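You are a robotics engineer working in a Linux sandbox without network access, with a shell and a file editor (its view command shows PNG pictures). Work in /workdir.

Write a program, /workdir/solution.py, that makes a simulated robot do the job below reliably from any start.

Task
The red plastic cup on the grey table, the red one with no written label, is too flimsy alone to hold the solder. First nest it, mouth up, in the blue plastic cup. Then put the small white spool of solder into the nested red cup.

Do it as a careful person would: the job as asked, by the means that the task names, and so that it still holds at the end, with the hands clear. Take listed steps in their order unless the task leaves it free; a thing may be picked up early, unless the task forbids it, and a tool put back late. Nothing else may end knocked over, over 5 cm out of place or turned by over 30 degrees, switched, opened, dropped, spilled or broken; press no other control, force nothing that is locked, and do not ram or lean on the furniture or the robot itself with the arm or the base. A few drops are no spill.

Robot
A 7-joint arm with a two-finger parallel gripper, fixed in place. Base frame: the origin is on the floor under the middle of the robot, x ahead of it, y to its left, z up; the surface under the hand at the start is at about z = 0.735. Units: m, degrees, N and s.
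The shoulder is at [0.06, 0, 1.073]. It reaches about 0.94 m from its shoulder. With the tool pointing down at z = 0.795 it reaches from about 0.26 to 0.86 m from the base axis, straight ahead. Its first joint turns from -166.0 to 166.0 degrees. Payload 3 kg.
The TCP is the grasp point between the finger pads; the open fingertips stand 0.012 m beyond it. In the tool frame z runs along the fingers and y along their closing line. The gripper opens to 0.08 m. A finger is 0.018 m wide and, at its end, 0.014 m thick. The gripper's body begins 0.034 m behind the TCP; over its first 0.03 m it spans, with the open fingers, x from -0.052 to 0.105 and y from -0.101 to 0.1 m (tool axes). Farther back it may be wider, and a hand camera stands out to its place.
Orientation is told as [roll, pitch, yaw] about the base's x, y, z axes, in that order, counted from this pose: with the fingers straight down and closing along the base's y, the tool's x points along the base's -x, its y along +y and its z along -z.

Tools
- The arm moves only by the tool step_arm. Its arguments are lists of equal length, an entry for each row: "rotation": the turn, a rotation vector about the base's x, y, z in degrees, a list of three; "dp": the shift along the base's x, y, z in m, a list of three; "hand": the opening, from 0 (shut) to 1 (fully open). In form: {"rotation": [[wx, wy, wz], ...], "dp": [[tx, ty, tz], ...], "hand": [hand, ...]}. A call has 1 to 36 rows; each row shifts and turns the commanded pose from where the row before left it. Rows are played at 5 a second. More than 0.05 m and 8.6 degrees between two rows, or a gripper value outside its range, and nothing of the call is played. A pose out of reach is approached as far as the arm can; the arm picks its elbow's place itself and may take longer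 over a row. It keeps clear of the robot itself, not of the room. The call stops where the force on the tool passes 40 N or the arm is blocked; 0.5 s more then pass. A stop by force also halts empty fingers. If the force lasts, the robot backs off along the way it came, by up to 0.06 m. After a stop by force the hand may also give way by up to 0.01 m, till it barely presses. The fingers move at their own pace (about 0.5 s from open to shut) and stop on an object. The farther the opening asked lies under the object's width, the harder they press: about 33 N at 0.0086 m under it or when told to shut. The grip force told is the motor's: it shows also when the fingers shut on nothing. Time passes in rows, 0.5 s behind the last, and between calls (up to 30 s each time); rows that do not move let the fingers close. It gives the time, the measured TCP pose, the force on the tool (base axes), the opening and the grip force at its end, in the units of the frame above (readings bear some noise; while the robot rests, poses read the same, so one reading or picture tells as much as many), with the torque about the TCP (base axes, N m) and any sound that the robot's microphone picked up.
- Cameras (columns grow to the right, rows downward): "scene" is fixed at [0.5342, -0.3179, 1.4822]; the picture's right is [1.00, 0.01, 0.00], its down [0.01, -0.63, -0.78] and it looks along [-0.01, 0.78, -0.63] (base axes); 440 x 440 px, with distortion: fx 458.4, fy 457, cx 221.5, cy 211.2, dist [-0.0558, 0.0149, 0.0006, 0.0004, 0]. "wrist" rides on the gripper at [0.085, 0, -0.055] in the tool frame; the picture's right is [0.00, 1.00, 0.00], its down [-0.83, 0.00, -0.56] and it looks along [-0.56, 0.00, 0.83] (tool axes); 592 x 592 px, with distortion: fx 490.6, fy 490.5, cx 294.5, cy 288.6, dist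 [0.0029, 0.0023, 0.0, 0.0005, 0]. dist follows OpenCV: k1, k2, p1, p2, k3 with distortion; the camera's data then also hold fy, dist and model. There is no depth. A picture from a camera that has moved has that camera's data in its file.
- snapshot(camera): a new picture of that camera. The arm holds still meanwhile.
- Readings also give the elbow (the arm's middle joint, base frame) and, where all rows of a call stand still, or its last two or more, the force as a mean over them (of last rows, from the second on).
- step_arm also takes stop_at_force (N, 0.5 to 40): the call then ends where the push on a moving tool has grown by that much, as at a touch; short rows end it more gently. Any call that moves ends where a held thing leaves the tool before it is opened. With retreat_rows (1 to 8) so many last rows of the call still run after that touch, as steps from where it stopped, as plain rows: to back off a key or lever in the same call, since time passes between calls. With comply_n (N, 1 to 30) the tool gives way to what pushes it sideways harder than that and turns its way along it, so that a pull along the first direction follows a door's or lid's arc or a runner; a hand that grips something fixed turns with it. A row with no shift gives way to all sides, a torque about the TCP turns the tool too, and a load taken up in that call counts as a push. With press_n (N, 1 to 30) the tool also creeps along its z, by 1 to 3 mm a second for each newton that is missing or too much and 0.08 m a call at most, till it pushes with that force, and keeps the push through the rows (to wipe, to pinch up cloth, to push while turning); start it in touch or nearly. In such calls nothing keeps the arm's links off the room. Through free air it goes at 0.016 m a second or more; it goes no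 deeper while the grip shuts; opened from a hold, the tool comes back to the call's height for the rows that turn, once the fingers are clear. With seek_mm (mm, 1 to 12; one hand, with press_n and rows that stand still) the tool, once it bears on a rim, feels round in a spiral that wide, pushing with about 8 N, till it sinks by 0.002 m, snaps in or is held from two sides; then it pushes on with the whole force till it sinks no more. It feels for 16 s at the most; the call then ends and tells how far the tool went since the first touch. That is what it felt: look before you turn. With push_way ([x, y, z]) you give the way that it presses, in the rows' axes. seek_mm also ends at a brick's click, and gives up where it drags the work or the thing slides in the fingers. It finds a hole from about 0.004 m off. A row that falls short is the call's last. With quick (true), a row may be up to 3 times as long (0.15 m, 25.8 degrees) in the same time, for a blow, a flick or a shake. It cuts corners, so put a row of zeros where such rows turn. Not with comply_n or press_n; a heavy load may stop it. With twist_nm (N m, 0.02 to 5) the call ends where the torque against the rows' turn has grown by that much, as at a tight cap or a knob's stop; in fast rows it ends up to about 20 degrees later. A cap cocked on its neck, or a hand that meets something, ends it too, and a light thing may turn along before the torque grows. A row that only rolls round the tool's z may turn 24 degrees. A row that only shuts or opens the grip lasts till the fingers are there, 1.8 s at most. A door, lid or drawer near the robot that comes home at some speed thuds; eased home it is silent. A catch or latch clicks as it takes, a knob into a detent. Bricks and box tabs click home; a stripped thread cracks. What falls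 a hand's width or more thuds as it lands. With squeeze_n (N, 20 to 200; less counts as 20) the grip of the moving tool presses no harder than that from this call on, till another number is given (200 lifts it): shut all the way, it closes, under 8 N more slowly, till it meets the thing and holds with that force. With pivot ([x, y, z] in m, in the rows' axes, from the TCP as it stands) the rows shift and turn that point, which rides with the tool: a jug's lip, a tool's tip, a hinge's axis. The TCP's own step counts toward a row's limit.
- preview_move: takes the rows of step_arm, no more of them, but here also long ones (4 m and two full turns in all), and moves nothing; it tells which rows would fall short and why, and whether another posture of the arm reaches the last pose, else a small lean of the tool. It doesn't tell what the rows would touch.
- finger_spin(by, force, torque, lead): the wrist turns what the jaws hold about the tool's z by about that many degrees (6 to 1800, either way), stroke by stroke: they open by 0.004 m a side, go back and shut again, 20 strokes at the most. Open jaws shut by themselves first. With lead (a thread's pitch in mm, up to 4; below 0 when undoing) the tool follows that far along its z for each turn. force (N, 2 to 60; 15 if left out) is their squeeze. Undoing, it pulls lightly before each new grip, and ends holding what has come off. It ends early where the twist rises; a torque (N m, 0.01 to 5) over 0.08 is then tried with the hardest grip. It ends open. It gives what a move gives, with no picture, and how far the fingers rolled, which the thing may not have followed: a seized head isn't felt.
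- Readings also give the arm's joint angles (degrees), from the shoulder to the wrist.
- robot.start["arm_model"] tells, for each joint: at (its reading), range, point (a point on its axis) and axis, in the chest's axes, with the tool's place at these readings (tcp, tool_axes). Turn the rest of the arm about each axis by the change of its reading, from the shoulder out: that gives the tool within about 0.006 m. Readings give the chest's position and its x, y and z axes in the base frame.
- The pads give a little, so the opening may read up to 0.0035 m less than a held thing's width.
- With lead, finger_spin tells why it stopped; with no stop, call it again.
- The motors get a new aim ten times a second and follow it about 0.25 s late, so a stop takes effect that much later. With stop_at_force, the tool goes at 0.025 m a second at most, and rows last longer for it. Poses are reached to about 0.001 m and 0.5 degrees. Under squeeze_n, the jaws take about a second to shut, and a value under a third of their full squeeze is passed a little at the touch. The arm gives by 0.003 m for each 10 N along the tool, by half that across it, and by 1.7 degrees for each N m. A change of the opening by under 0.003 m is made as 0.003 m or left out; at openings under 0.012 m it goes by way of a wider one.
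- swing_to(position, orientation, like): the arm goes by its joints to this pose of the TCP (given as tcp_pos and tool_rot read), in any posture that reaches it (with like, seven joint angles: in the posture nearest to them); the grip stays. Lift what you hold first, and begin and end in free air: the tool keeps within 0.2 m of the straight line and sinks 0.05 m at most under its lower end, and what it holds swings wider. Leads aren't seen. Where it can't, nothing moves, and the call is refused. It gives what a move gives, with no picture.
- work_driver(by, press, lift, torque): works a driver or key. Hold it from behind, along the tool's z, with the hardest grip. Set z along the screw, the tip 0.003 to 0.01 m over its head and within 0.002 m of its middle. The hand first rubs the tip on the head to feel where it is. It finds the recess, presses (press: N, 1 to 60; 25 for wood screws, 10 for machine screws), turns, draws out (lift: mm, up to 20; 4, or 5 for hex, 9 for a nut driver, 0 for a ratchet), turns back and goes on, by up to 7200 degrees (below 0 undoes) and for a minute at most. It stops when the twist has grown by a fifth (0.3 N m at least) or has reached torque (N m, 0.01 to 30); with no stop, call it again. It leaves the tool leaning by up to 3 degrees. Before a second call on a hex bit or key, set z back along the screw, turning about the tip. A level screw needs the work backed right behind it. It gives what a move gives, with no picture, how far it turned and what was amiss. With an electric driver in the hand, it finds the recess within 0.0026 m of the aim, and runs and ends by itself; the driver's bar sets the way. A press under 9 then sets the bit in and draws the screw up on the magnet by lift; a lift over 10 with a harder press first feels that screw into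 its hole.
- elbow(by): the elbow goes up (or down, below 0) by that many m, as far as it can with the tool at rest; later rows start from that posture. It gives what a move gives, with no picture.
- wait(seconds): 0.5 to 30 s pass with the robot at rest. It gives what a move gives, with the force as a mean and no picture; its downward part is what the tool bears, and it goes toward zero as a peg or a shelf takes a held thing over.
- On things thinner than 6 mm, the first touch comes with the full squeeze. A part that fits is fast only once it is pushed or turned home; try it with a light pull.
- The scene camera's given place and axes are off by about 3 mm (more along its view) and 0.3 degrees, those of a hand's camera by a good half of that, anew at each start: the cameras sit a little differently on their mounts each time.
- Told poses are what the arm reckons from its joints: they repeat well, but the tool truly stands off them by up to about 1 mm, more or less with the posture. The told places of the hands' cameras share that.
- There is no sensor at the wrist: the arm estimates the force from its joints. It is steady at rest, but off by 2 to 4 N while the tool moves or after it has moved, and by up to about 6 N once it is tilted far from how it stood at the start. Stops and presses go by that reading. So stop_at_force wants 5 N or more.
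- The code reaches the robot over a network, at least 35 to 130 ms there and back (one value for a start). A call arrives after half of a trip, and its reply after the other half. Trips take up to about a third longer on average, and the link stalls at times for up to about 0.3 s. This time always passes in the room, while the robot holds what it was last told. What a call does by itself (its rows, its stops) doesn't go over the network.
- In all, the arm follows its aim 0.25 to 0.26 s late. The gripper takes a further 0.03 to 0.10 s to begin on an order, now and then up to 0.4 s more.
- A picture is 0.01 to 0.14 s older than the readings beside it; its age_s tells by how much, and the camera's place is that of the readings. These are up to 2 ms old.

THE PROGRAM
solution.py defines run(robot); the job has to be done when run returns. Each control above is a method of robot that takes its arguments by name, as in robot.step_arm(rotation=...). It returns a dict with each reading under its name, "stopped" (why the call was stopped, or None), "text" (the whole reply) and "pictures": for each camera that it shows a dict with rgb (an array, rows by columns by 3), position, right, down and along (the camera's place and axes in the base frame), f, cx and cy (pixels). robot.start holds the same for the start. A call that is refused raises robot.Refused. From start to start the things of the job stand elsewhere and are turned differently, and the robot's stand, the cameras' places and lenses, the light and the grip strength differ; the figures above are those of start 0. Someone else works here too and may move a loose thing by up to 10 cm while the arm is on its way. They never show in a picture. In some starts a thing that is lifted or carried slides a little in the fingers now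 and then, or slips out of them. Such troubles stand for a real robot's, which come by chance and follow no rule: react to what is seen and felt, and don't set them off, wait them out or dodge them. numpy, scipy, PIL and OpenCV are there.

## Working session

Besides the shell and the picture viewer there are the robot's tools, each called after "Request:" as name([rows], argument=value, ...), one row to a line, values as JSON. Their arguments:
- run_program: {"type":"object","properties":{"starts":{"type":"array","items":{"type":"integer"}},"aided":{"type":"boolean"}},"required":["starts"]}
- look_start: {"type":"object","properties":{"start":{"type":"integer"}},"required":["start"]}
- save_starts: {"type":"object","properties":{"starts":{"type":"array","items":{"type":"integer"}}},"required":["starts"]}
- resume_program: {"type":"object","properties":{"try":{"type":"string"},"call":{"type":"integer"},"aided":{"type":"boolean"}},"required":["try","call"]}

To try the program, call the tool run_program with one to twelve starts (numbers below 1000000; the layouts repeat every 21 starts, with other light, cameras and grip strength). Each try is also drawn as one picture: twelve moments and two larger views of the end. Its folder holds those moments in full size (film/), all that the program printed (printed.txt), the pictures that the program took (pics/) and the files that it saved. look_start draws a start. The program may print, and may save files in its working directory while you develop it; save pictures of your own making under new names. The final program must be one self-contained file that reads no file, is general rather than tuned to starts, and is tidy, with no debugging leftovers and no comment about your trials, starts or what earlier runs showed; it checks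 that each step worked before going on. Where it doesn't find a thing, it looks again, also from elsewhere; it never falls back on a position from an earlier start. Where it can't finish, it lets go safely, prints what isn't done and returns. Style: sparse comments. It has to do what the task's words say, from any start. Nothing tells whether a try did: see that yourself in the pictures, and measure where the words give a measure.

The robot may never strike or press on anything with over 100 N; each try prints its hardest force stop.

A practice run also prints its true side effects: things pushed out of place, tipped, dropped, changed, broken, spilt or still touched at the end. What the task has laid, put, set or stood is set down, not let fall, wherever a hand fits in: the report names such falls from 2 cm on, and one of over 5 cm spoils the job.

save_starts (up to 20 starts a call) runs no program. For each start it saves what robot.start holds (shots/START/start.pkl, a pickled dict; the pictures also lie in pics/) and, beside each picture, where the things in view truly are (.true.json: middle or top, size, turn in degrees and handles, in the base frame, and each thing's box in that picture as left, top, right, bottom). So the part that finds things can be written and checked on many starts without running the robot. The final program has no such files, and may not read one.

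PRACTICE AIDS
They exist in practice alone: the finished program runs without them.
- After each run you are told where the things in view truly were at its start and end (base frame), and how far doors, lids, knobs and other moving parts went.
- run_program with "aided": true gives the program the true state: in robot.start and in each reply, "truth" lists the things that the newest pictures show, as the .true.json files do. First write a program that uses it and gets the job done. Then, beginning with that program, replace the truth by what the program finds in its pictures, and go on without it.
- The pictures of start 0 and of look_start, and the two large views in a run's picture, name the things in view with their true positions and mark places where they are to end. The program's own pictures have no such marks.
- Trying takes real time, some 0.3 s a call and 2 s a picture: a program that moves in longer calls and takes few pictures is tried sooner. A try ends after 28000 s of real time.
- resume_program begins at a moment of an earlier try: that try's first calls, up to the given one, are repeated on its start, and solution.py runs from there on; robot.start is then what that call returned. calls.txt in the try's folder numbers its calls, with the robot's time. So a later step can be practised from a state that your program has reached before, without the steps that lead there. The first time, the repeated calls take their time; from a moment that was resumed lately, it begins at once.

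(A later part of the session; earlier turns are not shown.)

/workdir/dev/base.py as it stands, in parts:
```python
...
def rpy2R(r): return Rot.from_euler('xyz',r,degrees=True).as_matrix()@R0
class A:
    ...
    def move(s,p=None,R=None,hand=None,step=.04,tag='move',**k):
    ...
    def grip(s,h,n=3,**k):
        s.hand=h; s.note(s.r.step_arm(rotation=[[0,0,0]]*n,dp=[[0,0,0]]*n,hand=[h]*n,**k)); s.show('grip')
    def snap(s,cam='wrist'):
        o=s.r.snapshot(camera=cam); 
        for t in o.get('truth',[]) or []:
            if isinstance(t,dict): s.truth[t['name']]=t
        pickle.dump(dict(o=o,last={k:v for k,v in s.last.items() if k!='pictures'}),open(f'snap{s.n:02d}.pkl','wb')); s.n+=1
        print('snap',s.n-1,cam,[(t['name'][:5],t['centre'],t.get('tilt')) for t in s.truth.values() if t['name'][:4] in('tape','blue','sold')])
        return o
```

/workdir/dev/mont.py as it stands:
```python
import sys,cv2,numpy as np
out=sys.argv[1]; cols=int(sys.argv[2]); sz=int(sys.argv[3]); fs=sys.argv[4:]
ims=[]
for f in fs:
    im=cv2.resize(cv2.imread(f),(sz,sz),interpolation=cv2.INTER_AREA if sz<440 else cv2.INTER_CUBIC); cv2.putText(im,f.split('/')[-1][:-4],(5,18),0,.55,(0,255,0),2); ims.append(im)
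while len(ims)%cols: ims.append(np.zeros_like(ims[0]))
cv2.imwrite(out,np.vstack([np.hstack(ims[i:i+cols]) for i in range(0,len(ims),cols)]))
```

View /workdir/pics/m.png

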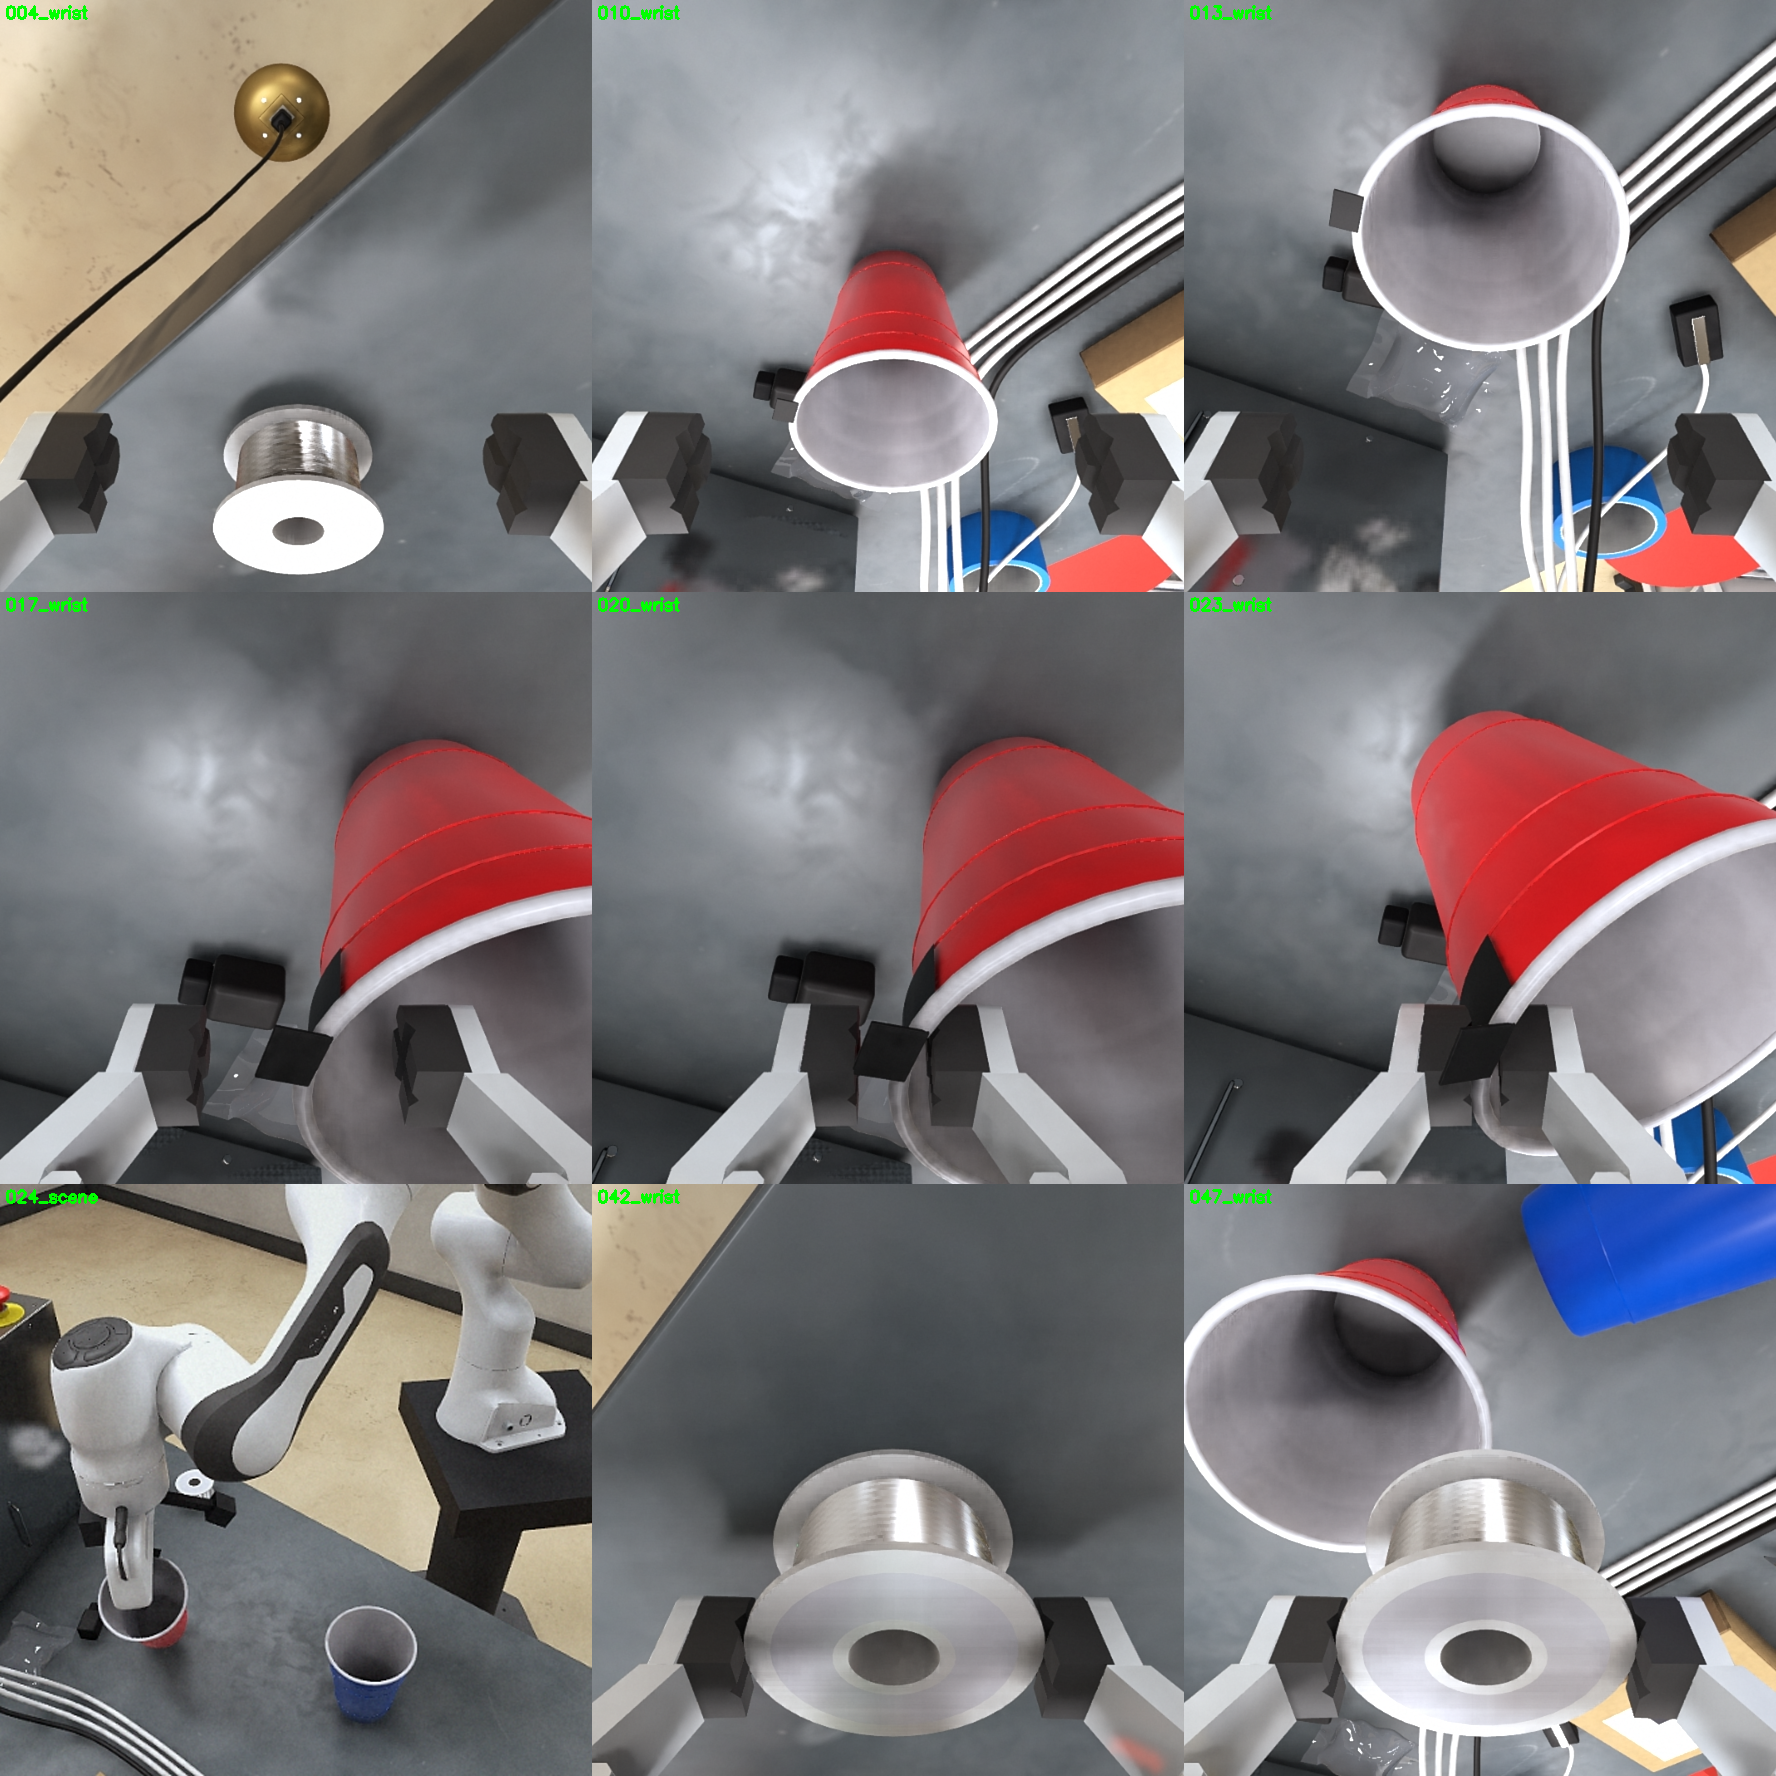

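```bash
cd /workdir; cat dev/base.py > solution.py; cat >> solution.py <<'E'
def run(robot):
    a=A(robot)
    red=np.array(a.truth['taped plastic cup']['centre']); blue=np.array(a.truth['blue plastic cup']['centre']); sp=np.array(a.truth['solder spool']['centre'])
    a.move([red[0],red[1],1.0],rpy2R([0,0,0]))
    off=np.array([0,.046])
    g=red[:2]+off
    a.move([*g,.90],hand=.4)
    a.move([*g,.850],step=.02); a.snap()
    a.grip(0,6,squeeze_n=20); a.snap()
    a.move([*g,.87],step=.01); a.snap()
    a.move([*g,1.0],step=.02); a.snap(); a.snap('scene')
    c=np.array(a.truth['taped plastic cup']['centre'])
    g=blue[:2]+g-c[:2]
    a.move([*g,1.0],step=.02); a.snap(); a.snap('scene')
    a.move([*g,.90],step=.02); a.snap();
    a.move([*g,.875],step=.005,stop_at_force=6); a.snap(); a.snap('scene')
    a.move([*g,.85],step=.003,stop_at_force=6); a.snap(); a.snap('scene')
    a.grip(.2); a.snap()
    a.move([*g,.95]); a.snap()
    a.move([sp[0],sp[1],.95],hand=1)
    a.move([sp[0],sp[1],.770],step=.03); a.snap()
    a.grip(0,6,squeeze_n=20); a.snap()
    a.move([sp[0],sp[1],.93],step=.03); a.snap(); 
    blue=np.array(a.truth['taped plastic cup']['centre'])
    a.move([blue[0],blue[1],.93],step=.03); a.snap(); a.snap('scene')
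    a.move([blue[0],blue[1],.83],step=.005,stop_at_force=6); a.snap(); a.snap('scene')
    a.grip(a.last['width']/.08+.05); print(a.last['text']); a.snap()
    a.move([blue[0],blue[1],.95],step=.02); a.snap(); a.snap('scene')
E
```

```text
(no output)
```

Request:
run_program(starts=[16], aided=true)

```text
start 16: the program ran to its end; ended at 53 s after 45 calls; force stops 0; side effects: cup was pushed out of place; picture: runs/004_start16/film.png
truly, at the start (base frame, m): taped plastic cup middle [0.613, 0.423, 0.795], turned 53.0 degrees; blue plastic cup middle [0.375, 0.499, 0.795], turned -69.0 degrees; solder spool middle [0.559, 0.123, 0.75], turned 150.0 degrees
truly, at the end (base frame, m): taped plastic cup middle [0.356, 0.556, 0.821], turned 51.0 degrees; blue plastic cup middle [0.357, 0.558, 0.795], turned -74.0 degrees; solder spool middle [0.489, 0.231, 0.764], turned 83.0 degrees; motor cable middle [0.681, 0.52, 0.785]; motor cable middle [0.687, 0.528, 0.791]; motor cable middle [0.694, 0.535, 0.798]; motor cable middle [0.704, 0.541, 0.813]; carton lid middle [0.655, 0.652, 0.77], turned to -0.0 degrees (shut 0.0, open 150.0); small carton middle [0.665, 0.662, 0.753], turned -45.0 degrees; screwdriver middle [0.56, 0.768, 0.747], turned -115.0 degrees; inlet connector middle [0.698, 0.347, 0.747], turned -15.0 degrees; limit switch middle [0.744, 0.571, 0.743], turned -70.0 degrees
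truly, parts that move: carton lid turns from 0 (shut) to 150 (open) degrees: -0 at the start, -0 to -0 on the way, -0 at the end; emergency stop button slides from 0 (shut) to 8 (open) mm: 0 at the start, 0 to 0 on the way, 0 at the end; enable button slides from 0 (shut) to 4 (open) mm: -0 at the start, -0 to -0 on the way, -0 at the end; cabinet mains switch turns from -10 (shut) to 10 (open) degrees: 10 at the start, 10 to 10 on the way, 10 at the end
e 33.8 [0.559, 0.1231, 0.9296] [0.0, -0.1, 0.2] F [0.2, 1.1, -1.9] T [-0.16, 0.0, -0.08] w 0.0575 18.4 [37.3, 6.7, -23.4, 133.9, 4.1, 39.9, 10.7] None [] None
snap 16 wrist [('taped', [0.375, 0.516, 0.822], 0), ('blue ', [0.377, 0.518, 0.795], 0), ('solde', [0.559, 0.123, 0.91], 0)]
move 35.6 [0.5069, 0.2342, 0.9299] [0.1, -0.1, -0.2] F [0.8, 0.9, 0.1] T [0.01, -0.09, -0.05] w 0.0303 0.1 [44.2, 5.0, -16.5, 135.8, 2.3, 39.3, 26.2] stopped in row 5: the held thing left the tool; the commanded pose is now the measured one [] None
snap 17 wrist [('taped', [0.375, 0.516, 0.822], 0), ('blue ', [0.377, 0.518, 0.795], 0), ('solde', [0.489, 0.229, 0.764], 90)]
snap 18 scene [('taped', [0.375, 0.516, 0.822], 0), ('blue ', [0.377, 0.518, 0.795], 0), ('solde', [0.489, 0.23, 0.764], 90)]
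move 49.2 [0.3909, 0.4855, 0.8453] [0.6, -0.1, -0.1] F [-0.7, -0.1, 0.2] T [0.04, -0.21, -0.04] w 0.0 24.1 [59.7, 26.0, -3.9, 119.6, 3.4, 34.0, 53.4] stopped in row 24: the force on the tool changed by as much as was asked; the commanded pose now lies on the row's line, as far along as the tool got [] None
snap 19 wrist [('taped', [0.356, 0.556, 0.82], 0), ('blue ', [0.357, 0.558, 0.795], 0), ('solde', [0.489, 0.231, 0.764], 90)]
snap 20 scene [('taped', [0.356, 0.556, 0.82], 0), ('blue ', [0.357, 0.558, 0.795], 0), ('solde', [0.489, 0.231, 0.764], 90)]
grip 51.0 [0.3911, 0.4855, 0.8456] [0.6, -0.2, -0.1] F [-1.0, 0.0, 0.1] T [0.04, -0.21, -0.02] w 0.0041 0.0 [59.7, 25.9, -3.9, 119.6, 3.4, 34.0, 53.4] None [] None
time_s: 51.0
tcp_pos: [0.3911, 0.4855, 0.8456]
tool_rot: [0.6, -0.2, -0.1]
force: [-1.0, 0.0, 0.1]
mean force: [-1.01, 0.0, 0.04]
wrist_torque: [0.04, -0.21, -0.02]
width: 0.0041
grip_force: 0.0
joint angles: [59.7, 25.9, -3.9, 119.6, 3.4, 34.0, 53.4]
elbow: [0.1719, 0.1801, 1.3209]
joints allow a turn about the tool's z of: [100.0, -300.0]
chest position: [0.0002, -0.0, 1.073]
chest axes: [[1.0, 0.0, 0.0], [0.0, 1.0, 0.0], [0.0, 0.0, 1.0]]
snap 21 wrist [('taped', [0.356, 0.556, 0.821], 0), ('blue ', [0.357, 0.558, 0.795], 0), ('solde', [0.489, 0.231, 0.764], 90)]
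move 53.0 [0.3747, 0.5157, 0.95] [0.5, -0.2, -0.2] F [-0.4, 0.6, -2.4] T [-0.01, -0.19, -0.04] w 0.0041 0.1 [61.8, 17.3, -3.4, 114.4, 1.5, 47.8, 57.7] None [] None
snap 22 wrist [('taped', [0.356, 0.556, 0.821], 0), ('blue ', [0.357, 0.558, 0.795], 0), ('solde', [0.489, 0.231, 0.764], 90)]
snap 23 scene [('taped', [0.356, 0.556, 0.821], 0), ('blue ', [0.357, 0.558, 0.795], 0), ('solde', [0.489, 0.231, 0.764], 90)]
```

```bash
cd /workdir/runs/004_start16; cut -c1-200 printed.txt | sed -E 's/T \[[^]]*\]//' | head -40; cd pics; ls *.png | tr '\n' ' '
```

```text
move 2.6 [0.6136, 0.4226, 0.9996] [0.0, 0.2, 0.1] F [0.0, 0.7, -0.3]  w 0.0799 0.0 [46.3, 30.3, -11.2, 86.8, 6.4, 63.7, 33.6] None [] None
move 3.9 [0.6127, 0.469, 0.9013] [0.0, 0.0, 0.0] F [-0.4, 1.5, -0.6]  w 0.0316 0.1 [47.3, 42.2, -9.0, 82.0, 7.3, 56.3, 36.5] None [] None
move 5.1 [0.6135, 0.4688, 0.8499] [0.1, 0.0, 0.0] F [0.0, 0.8, 0.2]  w 0.0316 0.0 [46.7, 46.7, -8.3, 82.2, 7.8, 51.6, 36.2] None [] None
snap 0 wrist [('taped', [0.613, 0.423, 0.795], 0), ('blue ', [0.375, 0.499, 0.795], 0), ('solde', [0.559, 0.123, 0.75], 0)]
grip 8.1 [0.6132, 0.4692, 0.8515] [-0.4, -0.1, 0.0] F [0.5, 0.1, 3.2]  w 0.0071 19.8 [47.0, 46.7, -8.5, 81.9, 7.3, 52.2, 36.5] None [] None
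snap 1 wrist [('taped', [0.612, 0.424, 0.796], 2), ('blue ', [0.375, 0.499, 0.795], 0), ('solde', [0.559, 0.123, 0.75], 0)]
move 9.8 [0.6128, 0.4687, 0.8675] [0.0, -0.1, 0.0] F [-0.3, 0.5, -1.1]  w 0.0058 19.3 [46.9, 44.9, -8.5, 82.5, 7.3, 53.1, 36.4] None [] None
snap 2 wrist [('taped', [0.611, 0.432, 0.806], 11), ('blue ', [0.375, 0.499, 0.795], 0), ('solde', [0.559, 0.123, 0.75], 0)]
move 12.0 [0.6122, 0.4687, 1.0002] [-0.1, -0.1, 0.0] F [-0.9, 3.0, -1.2]  w 0.0058 18.6 [46.9, 35.8, -8.8, 77.6, 5.5, 67.0, 37.5] None [] None
snap 3 wrist [('taped', [0.611, 0.433, 0.938], 11), ('blue ', [0.375, 0.499, 0.795], 0), ('solde', [0.559, 0.123, 0.75], 0)]
snap 4 scene [('taped', [0.611, 0.433, 0.938], 11), ('blue ', [0.375, 0.499, 0.795], 0), ('solde', [0.559, 0.123, 0.75], 0)]
move 15.5 [0.3777, 0.5352, 0.9996] [-0.1, -0.2, 0.0] F [1.5, 0.9, -1.2]  w 0.0054 18.6 [63.9, 16.7, -5.0, 107.3, 1.5, 56.1, 58.3] None [] None
snap 5 wrist [('taped', [0.376, 0.502, 0.936], 14), ('blue ', [0.375, 0.499, 0.795], 0), ('solde', [0.559, 0.123, 0.75], 0)]
snap 6 scene [('taped', [0.376, 0.502, 0.936], 14), ('blue ', [0.375, 0.499, 0.795], 0), ('solde', [0.559, 0.123, 0.75], 0)]
move 17.5 [0.3767, 0.5352, 0.9003] [0.0, -0.1, 0.0] F [-1.7, 1.9, 1.2]  w 0.0058 18.5 [63.1, 24.8, -3.9, 111.2, 2.1, 44.0, 58.0] None [] None
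snap 7 wrist [('taped', [0.375, 0.5, 0.838], 12), ('blue ', [0.376, 0.509, 0.799], 9), ('solde', [0.559, 0.123, 0.75], 0)]
move 19.5 [0.3776, 0.536, 0.8871] [0.1, -0.2, 0.0] F [0.0, 1.6, 1.1]  w 0.0058 18.1 [64.3, 26.3, -5.2, 111.1, 3.3, 42.5, 57.2] stopped in row 6: the force on the tool changed by 
snap 8 wrist [('taped', [0.376, 0.5, 0.825], 11), ('blue ', [0.377, 0.507, 0.799], 11), ('solde', [0.559, 0.123, 0.75], 0)]
snap 9 scene [('taped', [0.376, 0.5, 0.825], 11), ('blue ', [0.377, 0.507, 0.799], 11), ('solde', [0.559, 0.123, 0.75], 0)]
move 21.1 [0.3776, 0.5357, 0.8868] [0.2, -0.2, 0.0] F [-0.9, 1.8, 1.7]  w 0.0058 19.1 [64.2, 26.3, -5.1, 111.2, 3.3, 42.4, 57.2] stopped in row 3: the force on the tool changed b
snap 10 wrist [('taped', [0.376, 0.499, 0.825], 11), ('blue ', [0.377, 0.506, 0.799], 10), ('solde', [0.559, 0.123, 0.75], 0)]
snap 11 scene [('taped', [0.376, 0.499, 0.825], 11), ('blue ', [0.377, 0.506, 0.799], 10), ('solde', [0.559, 0.123, 0.75], 0)]
grip 22.6 [0.3775, 0.5357, 0.8867] [0.1, -0.2, 0.0] F [-1.1, 1.6, 0.4]  w 0.0156 0.1 [64.2, 26.3, -5.1, 111.2, 3.3, 42.5, 57.2] None [] None
snap 12 wrist [('taped', [0.376, 0.502, 0.825], 9), ('blue ', [0.378, 0.508, 0.799], 9), ('solde', [0.559, 0.123, 0.75], 0)]
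move 23.8 [0.3771, 0.5342, 0.9502] [0.1, -0.2, 0.0] F [0.3, 1.9, -2.0]  w 0.0156 0.2 [64.2, 20.1, -5.2, 110.1, 2.2, 49.6, 57.9] None [] None
snap 13 wrist [('taped', [0.375, 0.515, 0.822], 1), ('blue ', [0.377, 0.518, 0.795], 1), ('solde', [0.559, 0.123, 0.75], 0)]
move 27.0 [0.5593, 0.1224, 0.9502] [0.1, -0.1, 0.2] F [-1.2, 2.9, -0.8]  w 0.0799 0.0 [35.3, 4.2, -21.6, 133.2, 2.5, 42.8, 11.8] None [] None
move 29.0 [0.559, 0.1233, 0.7704] [0.0, -0.1, 0.2] F [0.4, 0.7, -1.1]  w 0.0799 0.0 [30.9, 29.3, -14.3, 132.1, 20.2, 20.4, -0.7] None [] None
snap 14 wrist [('taped', [0.375, 0.516, 0.822], 0), ('blue ', [0.377, 0.518, 0.795], 0), ('solde', [0.559, 0.123, 0.75], 0)]
grip 31.8 [0.5591, 0.1235, 0.7702] [0.0, -0.1, 0.2] F [-0.1, 0.4, -0.8]  w 0.0575 18.5 [30.9, 29.3, -14.3, 132.1, 20.1, 20.4, -0.7] None [] None
snap 15 wrist [('taped', [0.375, 0.516, 0.822], 0), ('blue ', [0.377, 0.518, 0.795], 0), ('solde', [0.559, 0.124, 0.75], 0)]
move 33.8 [0.559, 0.1231, 0.9296] [0.0, -0.1, 0.2] F [0.2, 1.1, -1.9]  w 0.0575 18.4 [37.3, 6.7, -23.4, 133.9, 4.1, 39.9, 10.7] None [] None
snap 16 wrist [('taped', [0.375, 0.516, 0.822], 0), ('blue ', [0.377, 0.518, 0.795], 0), ('solde', [0.559, 0.123, 0.91], 0)]
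move 35.6 [0.5069, 0.2342, 0.9299] [0.1, -0.1, -0.2] F [0.8, 0.9, 0.1]  w 0.0303 0.1 [44.2, 5.0, -16.5, 135.8, 2.3, 39.3, 26.2] stopped in row 5: the held thing left the tool; th
snap 17 wrist [('taped', [0.375, 0.516, 0.822], 0), ('blue ', [0.377, 0.518, 0.795], 0), ('solde', [0.489, 0.229, 0.764], 90)]
snap 18 scene [('taped', [0.375, 0.516, 0.822], 0), ('blue ', [0.377, 0.518, 0.795], 0), ('solde', [0.489, 0.23, 0.764], 90)]
move 49.2 [0.3909, 0.4855, 0.8453] [0.6, -0.1, -0.1] F [-0.7, -0.1, 0.2]  w 0.0 24.1 [59.7, 26.0, -3.9, 119.6, 3.4, 34.0, 53.4] stopped in row 24: the force on the tool changed b
snap 19 wrist [('taped', [0.356, 0.556, 0.82], 0), ('blue ', [0.357, 0.558, 0.795], 0), ('solde', [0.489, 0.231, 0.764], 90)]
snap 20 scene [('taped', [0.356, 0.556, 0.82], 0), ('blue ', [0.357, 0.558, 0.795], 0), ('solde', [0.489, 0.231, 0.764], 90)]
grip 51.0 [0.3911, 0.4855, 0.8456] [0.6, -0.2, -0.1] F [-1.0, 0.0, 0.1]  w 0.0041 0.0 [59.7, 25.9, -3.9, 119.6, 3.4, 34.0, 53.4] None [] None
000_scene.png 000_wrist.png 005_wrist.png 007_wrist.png 009_wrist.png 012_wrist.png 013_scene.png 015_wrist.png 016_scene.png 018_wrist.png 020_wrist.png 021_scene.png 023_wrist.png 024_scene.png 026_wrist.png 028_wrist.png 032_wrist.png 034_wrist.png 037_wrist.png 039_wrist.png 040_scene.png 045_wrist.png 046_scene.png 048_wrist.png 050_wrist.png 051_scene.png 
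```

```bash
cd /workdir/runs/004_start16/pics; python3 /workdir/dev/mont.py /workdir/pics/m.png 3 500 007_wrist.png 012_wrist.png 013_scene.png 020_wrist.png 021_scene.png 028_wrist.png 037_wrist.png 040_scene.png 051_scene.png
```

```text
(no output)
```

View /workdir/pics/m.png

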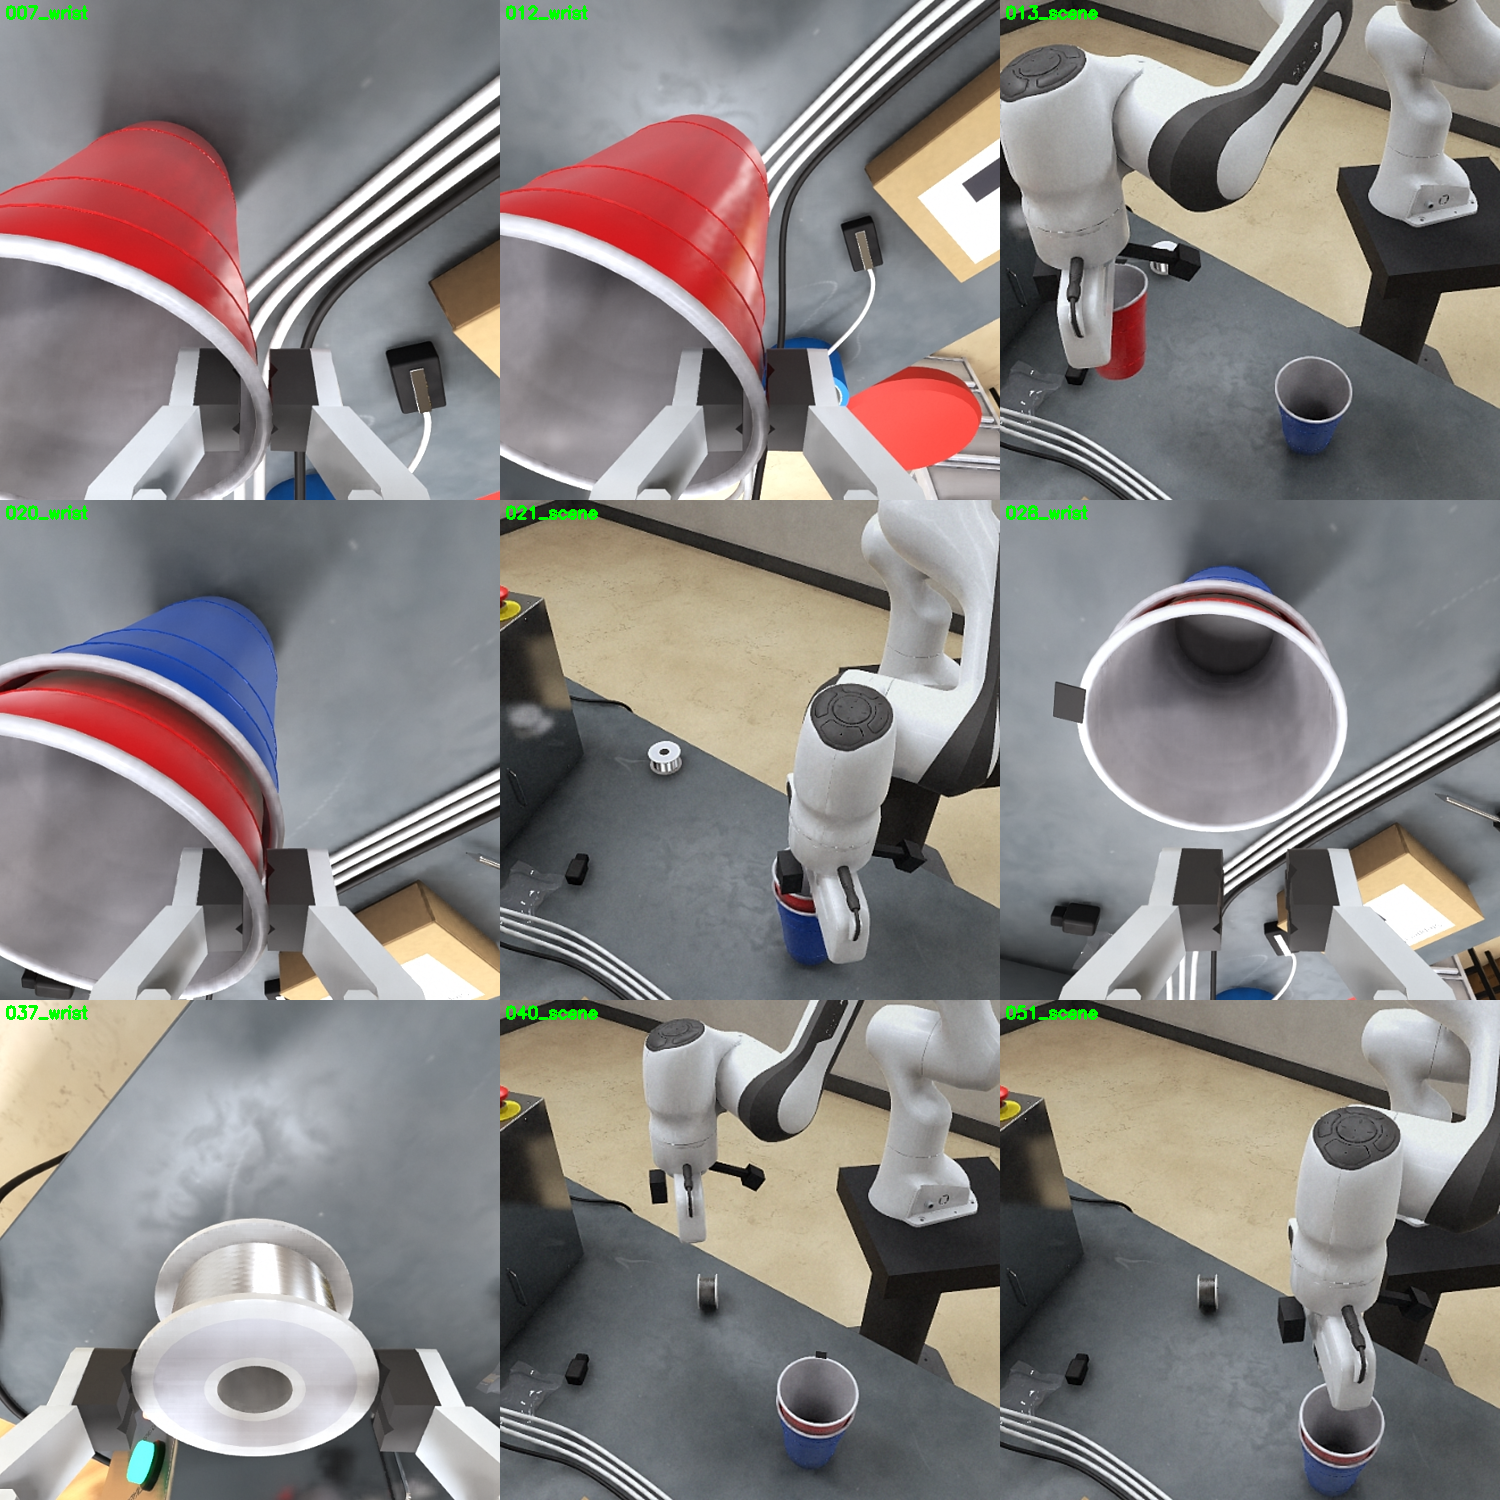

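```bash
cd /workdir; sed -n 24,36p runs/004_start16/calls.txt | cut -c1-150; cat dev/base.py > solution.py; cat >> solution.py <<'E'
def run(robot):
    a=A(robot); a.snap()
    red=np.array(a.truth['taped plastic cup']['centre']); blue=np.array(a.truth['blue plastic cup']['centre']); sp=np.array(a.truth['solder spool']['centre'])
    a.move([red[0],red[1],.95],rpy2R([0,0,60]),hand=.95)
    a.move([red[0],red[1],.905])
    a.snap()
    for f in (6,12,20):
        a.move([red[0],red[1],.87],step=.003,stop_at_force=f); a.snap()
        a.move([red[0],red[1],.905]); a.snap()
    a.move([red[0],red[1],.95]); a.snap('scene')
    a.move([sp[0],sp[1],.95],rpy2R([0,0,0]),hand=1)
    a.move([sp[0],sp[1],.766],step=.03); a.snap()
    a.grip(0,6,squeeze_n=40); a.snap()
    a.move([sp[0],sp[1],.94],step=.02); a.snap(); 
    blue=np.array(a.truth['taped plastic cup']['centre'])
    a.move([blue[0],blue[1],.94],step=.02); a.snap(); a.snap('scene')
    if a.last['stopped']: return
    a.move([blue[0],blue[1],.83],step=.005,stop_at_force=6); a.snap(); a.snap('scene')
    a.grip(a.last['width']/.08+.05); print(a.last['text']); a.snap()
    a.move([blue[0],blue[1],.97],step=.02); a.snap(); a.snap('scene')
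E
```

```text
24 22.7 s snapshot
25 23.8 s step_arm
26 23.9 s snapshot
27 27.0 s step_arm
28 29.0 s step_arm
29 29.2 s snapshot
30 31.8 s step_arm
31 32.0 s snapshot
32 33.8 s step_arm
33 34.0 s snapshot
34 35.6 s step_arm
35 35.8 s snapshot
36 35.9 s snapshot
```

Request:
resume_program(try="runs/004_start16", call=27, aided=true)

```text
start 16: the program ran to its end; ended at 53 s after 28 calls; force stops 0; side effects: none; picture: runs/005_start16/film.png
truly, at the start (base frame, m): taped plastic cup middle [0.613, 0.423, 0.795], turned 53.0 degrees; blue plastic cup middle [0.375, 0.499, 0.795], turned -69.0 degrees; solder spool middle [0.559, 0.123, 0.75], turned 150.0 degrees
truly, at the end (base frame, m): taped plastic cup middle [0.375, 0.517, 0.819], turned 51.0 degrees; blue plastic cup middle [0.377, 0.519, 0.795], turned -74.0 degrees; solder spool middle [0.558, 0.122, 0.75], turned 153.0 degrees; enable button middle [0.729, 0.056, 0.853], slid to -0.0 (shut 0.0, open 0.004); cabinet mains switch middle [0.733, 0.059, 0.762], turned to 10.0 degrees (shut -10.0, open 10.0); emergency stop button middle [0.768, 0.115, 1.09], slid to 0.0 (shut 0.0, open 0.008); inlet connector middle [0.698, 0.347, 0.747], turned -15.0 degrees; drive cabinet middle [0.88, 0.191, 0.905], turned -28.0 degrees; parts bag middle [0.776, 0.388, 0.751]; motor cable middle [0.681, 0.52, 0.785]; motor cable middle [0.687, 0.528, 0.791]
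truly, parts that move: carton lid turns from 0 (shut) to 150 (open) degrees: -0 at the start, -0 to -0 on the way, -0 at the end; emergency stop button slides from 0 (shut) to 8 (open) mm: 0 at the start, 0 to 0 on the way, 0 at the end; enable button slides from 0 (shut) to 4 (open) mm: -0 at the start, -0 to -0 on the way, -0 at the end; cabinet mains switch turns from -10 (shut) to 10 (open) degrees: 10 at the start, 10 to 10 on the way, 10 at the end
.2, -0.2, 59.8] F [-0.6, 0.4, -0.7] T [0.1, -0.02, -0.11] w 0.0758 0.1 [58.4, 23.3, 0.3, 115.2, -0.4, 41.3, -0.9] stopped in row 10: the force on the tool changed by as much as was asked; the commanded pose now lies on the row's line, as far along as the tool got [] None
snap 6 wrist [('taped', [0.375, 0.517, 0.819], 0), ('blue ', [0.377, 0.519, 0.795], 0), ('solde', [0.559, 0.123, 0.75], 0)]
move 41.2 [0.3742, 0.5144, 0.9046] [-0.2, -0.2, 59.8] F [-0.2, 1.1, -2.0] T [0.03, -0.14, -0.2] w 0.0758 0.2 [58.3, 21.5, 0.3, 115.6, -0.5, 42.7, -0.8] None [] None
snap 7 wrist [('taped', [0.375, 0.517, 0.819], 0), ('blue ', [0.377, 0.519, 0.795], 0), ('solde', [0.559, 0.123, 0.75], 0)]
move 42.4 [0.3753, 0.5162, 0.9508] [-0.2, -0.2, 59.8] F [-0.2, 3.1, -0.3] T [-0.35, -0.14, -0.15] w 0.0758 0.1 [57.9, 17.5, 0.7, 114.0, -0.6, 48.3, -0.8] None [] None
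snap 8 scene [('taped', [0.375, 0.517, 0.819], 0), ('blue ', [0.377, 0.519, 0.795], 0), ('solde', [0.559, 0.123, 0.75], 0)]
move 45.4 [0.559, 0.1232, 0.949] [0.1, 0.5, 0.0] F [0.5, 1.0, -1.1] T [-0.02, -0.01, 0.0] w 0.0799 0.0 [32.9, 4.5, -19.0, 132.8, 2.4, 43.3, 12.1] None [] None
move 47.4 [0.5588, 0.1241, 0.766] [-0.1, 0.4, 0.1] F [-0.6, 1.5, -0.6] T [-0.12, -0.22, 0.05] w 0.0799 0.1 [29.3, 29.8, -12.8, 131.6, 18.5, 20.6, 0.6] None [] None
snap 9 wrist [('taped', [0.375, 0.517, 0.819], 0), ('blue ', [0.377, 0.519, 0.795], 0), ('solde', [0.559, 0.123, 0.75], 0)]
grip 49.6 [0.5586, 0.1238, 0.7664] [0.2, 0.3, 0.1] F [-0.8, 2.1, -1.6] T [-0.06, -0.11, -0.06] w 0.0575 30.9 [28.9, 29.7, -12.5, 131.7, 18.8, 20.4, 0.3] None [] None
snap 10 wrist [('taped', [0.375, 0.517, 0.819], 0), ('blue ', [0.377, 0.519, 0.795], 0), ('solde', [0.558, 0.124, 0.751], 0)]
move 52.2 [0.5587, 0.1228, 0.9404] [0.2, 0.3, 0.1] F [-1.2, 1.9, -0.8] T [-0.07, -0.2, -0.14] w 0.0575 0.1 [34.4, 5.4, -20.7, 133.3, 3.3, 41.9, 11.3] None [] None
snap 11 wrist [('taped', [0.375, 0.517, 0.819], 0), ('blue ', [0.377, 0.519, 0.795], 0), ('solde', [0.558, 0.123, 0.751], 0)]
move 53.0 [0.5567, 0.1275, 0.9397] [0.2, 0.3, 0.1] F [-0.6, 0.2, -1.1] T [0.03, -0.31, 0.07] w 0.0 22.3 [34.7, 5.3, -20.3, 133.6, 3.2, 41.7, 11.9] stopped in row 1: the held thing left the tool; the commanded pose is now the measured one [] None
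snap 12 wrist [('taped', [0.375, 0.517, 0.819], 0), ('blue ', [0.377, 0.519, 0.795], 0), ('solde', [0.558, 0.122, 0.75], 0)]
snap 13 scene [('taped', [0.375, 0.517, 0.819], 0), ('blue ', [0.377, 0.519, 0.795], 0), ('solde', [0.558, 0.122, 0.75], 0)]
```

```bash
cd /workdir/runs/005_start16; cut -c1-160 printed.txt | sed -E 's/T \[[^]]*\]//' | head -18;  cd pics; ls *.png | tr '\n' ' '; python3 /workdir/dev/mont.py /workdir/pics/m.png 3 500 $(ls *wrist.png | sed -n '4p;7p;8p;11p;12p') $(ls *scene.png | sed -n 2p)
```

```text
snap 0 wrist [('taped', [0.375, 0.516, 0.822], 0), ('blue ', [0.377, 0.518, 0.795], 0), ('solde', [0.559, 0.123, 0.75], 0)]
move 30.0 [0.3743, 0.5173, 0.9507] [-0.4, 0.0, 60.0] F [0.0, 0.7, -1.7]  w 0.0758 0.1 [59.7, 17.6, -0.9, 113.8, -0.1, 48.6, -1.1] None []
move 31.0 [0.3746, 0.5155, 0.9038] [-0.2, -0.1, 59.8] F [-1.2, -0.9, 0.5]  w 0.0758 0.1 [59.2, 21.7, -0.5, 115.4, 0.0, 42.8, -1.1] None [] N
snap 1 wrist [('taped', [0.375, 0.516, 0.822], 0), ('blue ', [0.377, 0.518, 0.795], 0), ('solde', [0.559, 0.123, 0.75], 0)]
move 33.2 [0.3753, 0.5163, 0.8937] [-0.2, -0.2, 59.8] F [0.6, -1.6, 0.9]  w 0.0758 0.1 [59.0, 22.9, -0.4, 115.3, 0.0, 41.6, -1.2] stopped in 
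snap 2 wrist [('taped', [0.375, 0.517, 0.822], 0), ('blue ', [0.377, 0.519, 0.795], 0), ('solde', [0.559, 0.123, 0.75], 0)]
move 34.1 [0.3748, 0.515, 0.9044] [-0.2, -0.2, 59.8] F [-1.0, 0.1, -0.3]  w 0.0758 0.2 [58.9, 21.6, -0.3, 115.5, -0.2, 42.7, -1.1] None []
snap 3 wrist [('taped', [0.375, 0.516, 0.822], 0), ('blue ', [0.377, 0.519, 0.795], 0), ('solde', [0.559, 0.123, 0.75], 0)]
move 36.5 [0.3749, 0.5162, 0.893] [-0.2, -0.2, 59.8] F [1.4, 2.4, 2.8]  w 0.0758 0.0 [58.7, 23.0, -0.1, 115.4, -0.2, 41.5, -1.0] stopped in
snap 4 wrist [('taped', [0.375, 0.517, 0.821], 0), ('blue ', [0.377, 0.519, 0.795], 0), ('solde', [0.559, 0.123, 0.75], 0)]
move 37.5 [0.3745, 0.5151, 0.905] [-0.2, -0.2, 59.8] F [1.1, 1.2, -2.1]  w 0.0758 0.1 [58.7, 21.5, 0.0, 115.5, -0.3, 42.8, -1.0] None [] No
snap 5 wrist [('taped', [0.375, 0.517, 0.821], 0), ('blue ', [0.377, 0.519, 0.795], 0), ('solde', [0.559, 0.123, 0.75], 0)]
move 40.2 [0.3753, 0.517, 0.8909] [-0.2, -0.2, 59.8] F [-0.6, 0.4, -0.7]  w 0.0758 0.1 [58.4, 23.3, 0.3, 115.2, -0.4, 41.3, -0.9] stopped i
snap 6 wrist [('taped', [0.375, 0.517, 0.819], 0), ('blue ', [0.377, 0.519, 0.795], 0), ('solde', [0.559, 0.123, 0.75], 0)]
move 41.2 [0.3742, 0.5144, 0.9046] [-0.2, -0.2, 59.8] F [-0.2, 1.1, -2.0]  w 0.0758 0.2 [58.3, 21.5, 0.3, 115.6, -0.5, 42.7, -0.8] None [] 
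snap 7 wrist [('taped', [0.375, 0.517, 0.819], 0), ('blue ', [0.377, 0.519, 0.795], 0), ('solde', [0.559, 0.123, 0.75], 0)]
move 42.4 [0.3753, 0.5162, 0.9508] [-0.2, -0.2, 59.8] F [-0.2, 3.1, -0.3]  w 0.0758 0.1 [57.9, 17.5, 0.7, 114.0, -0.6, 48.3, -0.8] None [
snap 8 scene [('taped', [0.375, 0.517, 0.819], 0), ('blue ', [0.377, 0.519, 0.795], 0), ('solde', [0.559, 0.123, 0.75], 0)]
033_wrist.png 037_wrist.png 039_wrist.png 041_wrist.png 044_wrist.png 046_wrist.png 048_wrist.png 050_wrist.png 053_scene.png 056_wrist.png 059_wrist.png 061_wrist.png 064_wrist.png 065_scene.png 
```

View /workdir/pics/m.png

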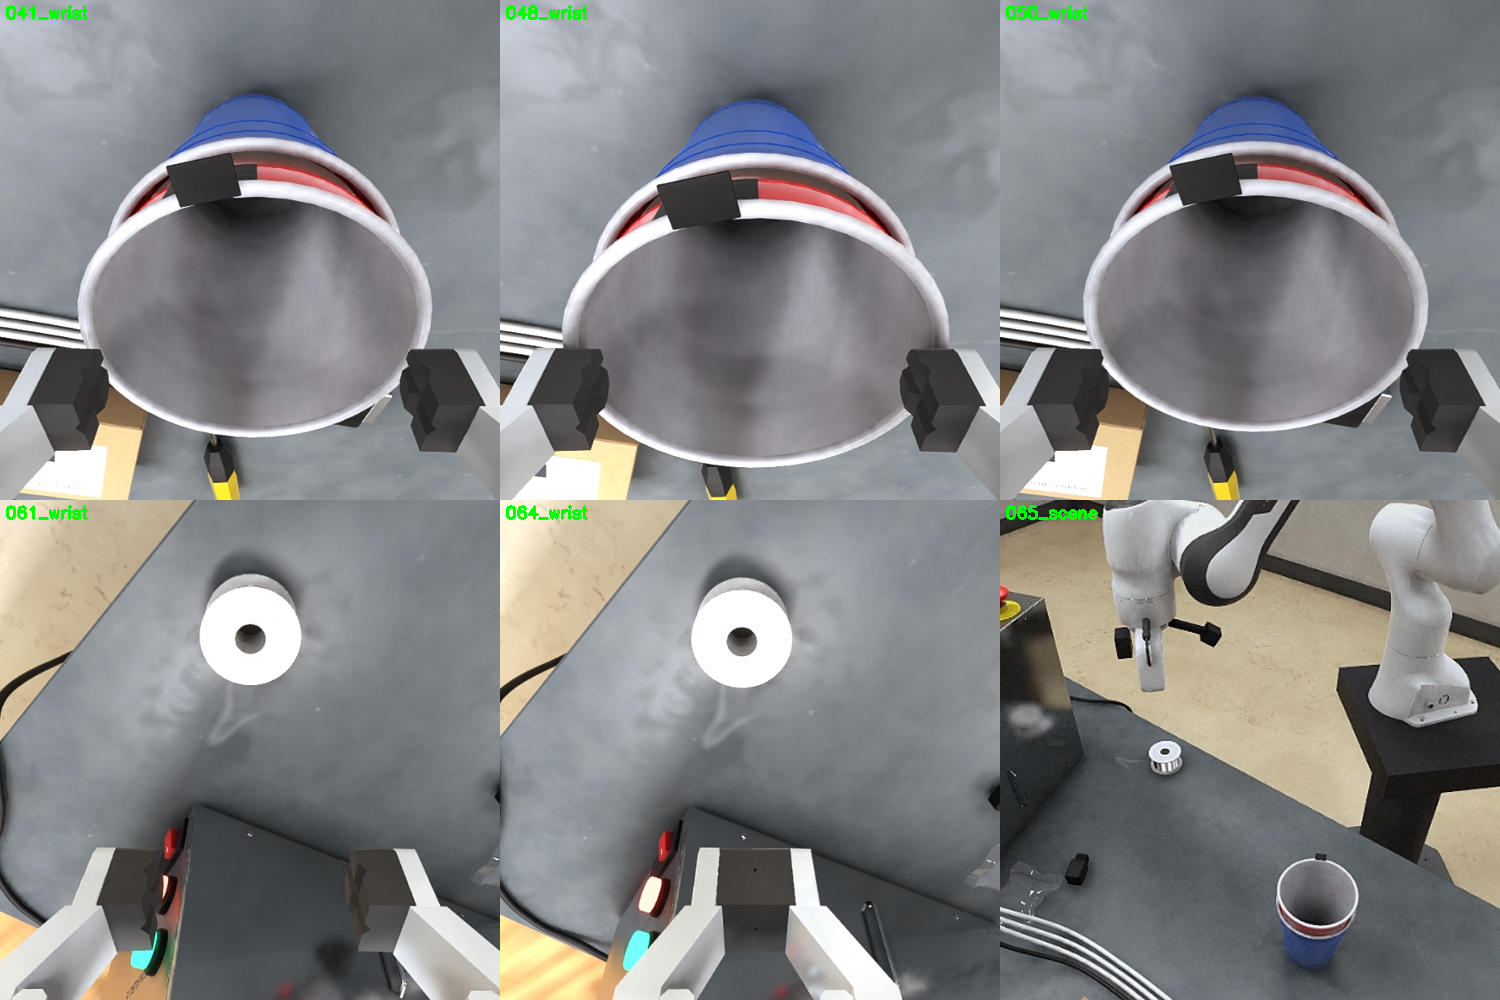

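```bash
cd /workdir; tail -5 runs/005_start16/calls.txt | cut -c1-150; cat dev/base.py > solution.py; cat >> solution.py <<'E'
def run(robot):
    a=A(robot); a.snap()
    for k in range(3):
        sp=np.array(a.truth['solder spool']['centre'])
        a.move([sp[0],sp[1],.94],rpy2R([0,0,0]),hand=1)
        a.move([sp[0],sp[1],.766],step=.03)
        a.grip(0,6,squeeze_n=40)
        a.move([sp[0],sp[1],.94],step=.02); a.snap(); 
        if a.last['stopped'] or a.last['grip_force']<5: continue
        blue=np.array(a.truth['taped plastic cup']['centre'])
        a.move([blue[0],blue[1],.94],step=.02); a.snap(); a.snap('scene')
        if a.last['stopped'] or a.last['grip_force']<5: continue
        a.move([blue[0],blue[1],.83],step=.005,stop_at_force=6); a.snap(); a.snap('scene')
        a.grip(a.last['width']/.08+.05); print(a.last['text']); a.snap()
        a.move([blue[0],blue[1],.97],step=.02); a.snap(); a.snap('scene')
        return
E
```

```text
51 52.2 s step_arm
52 52.4 s snapshot
53 53.0 s step_arm
54 53.1 s snapshot
55 53.3 s snapshot
```

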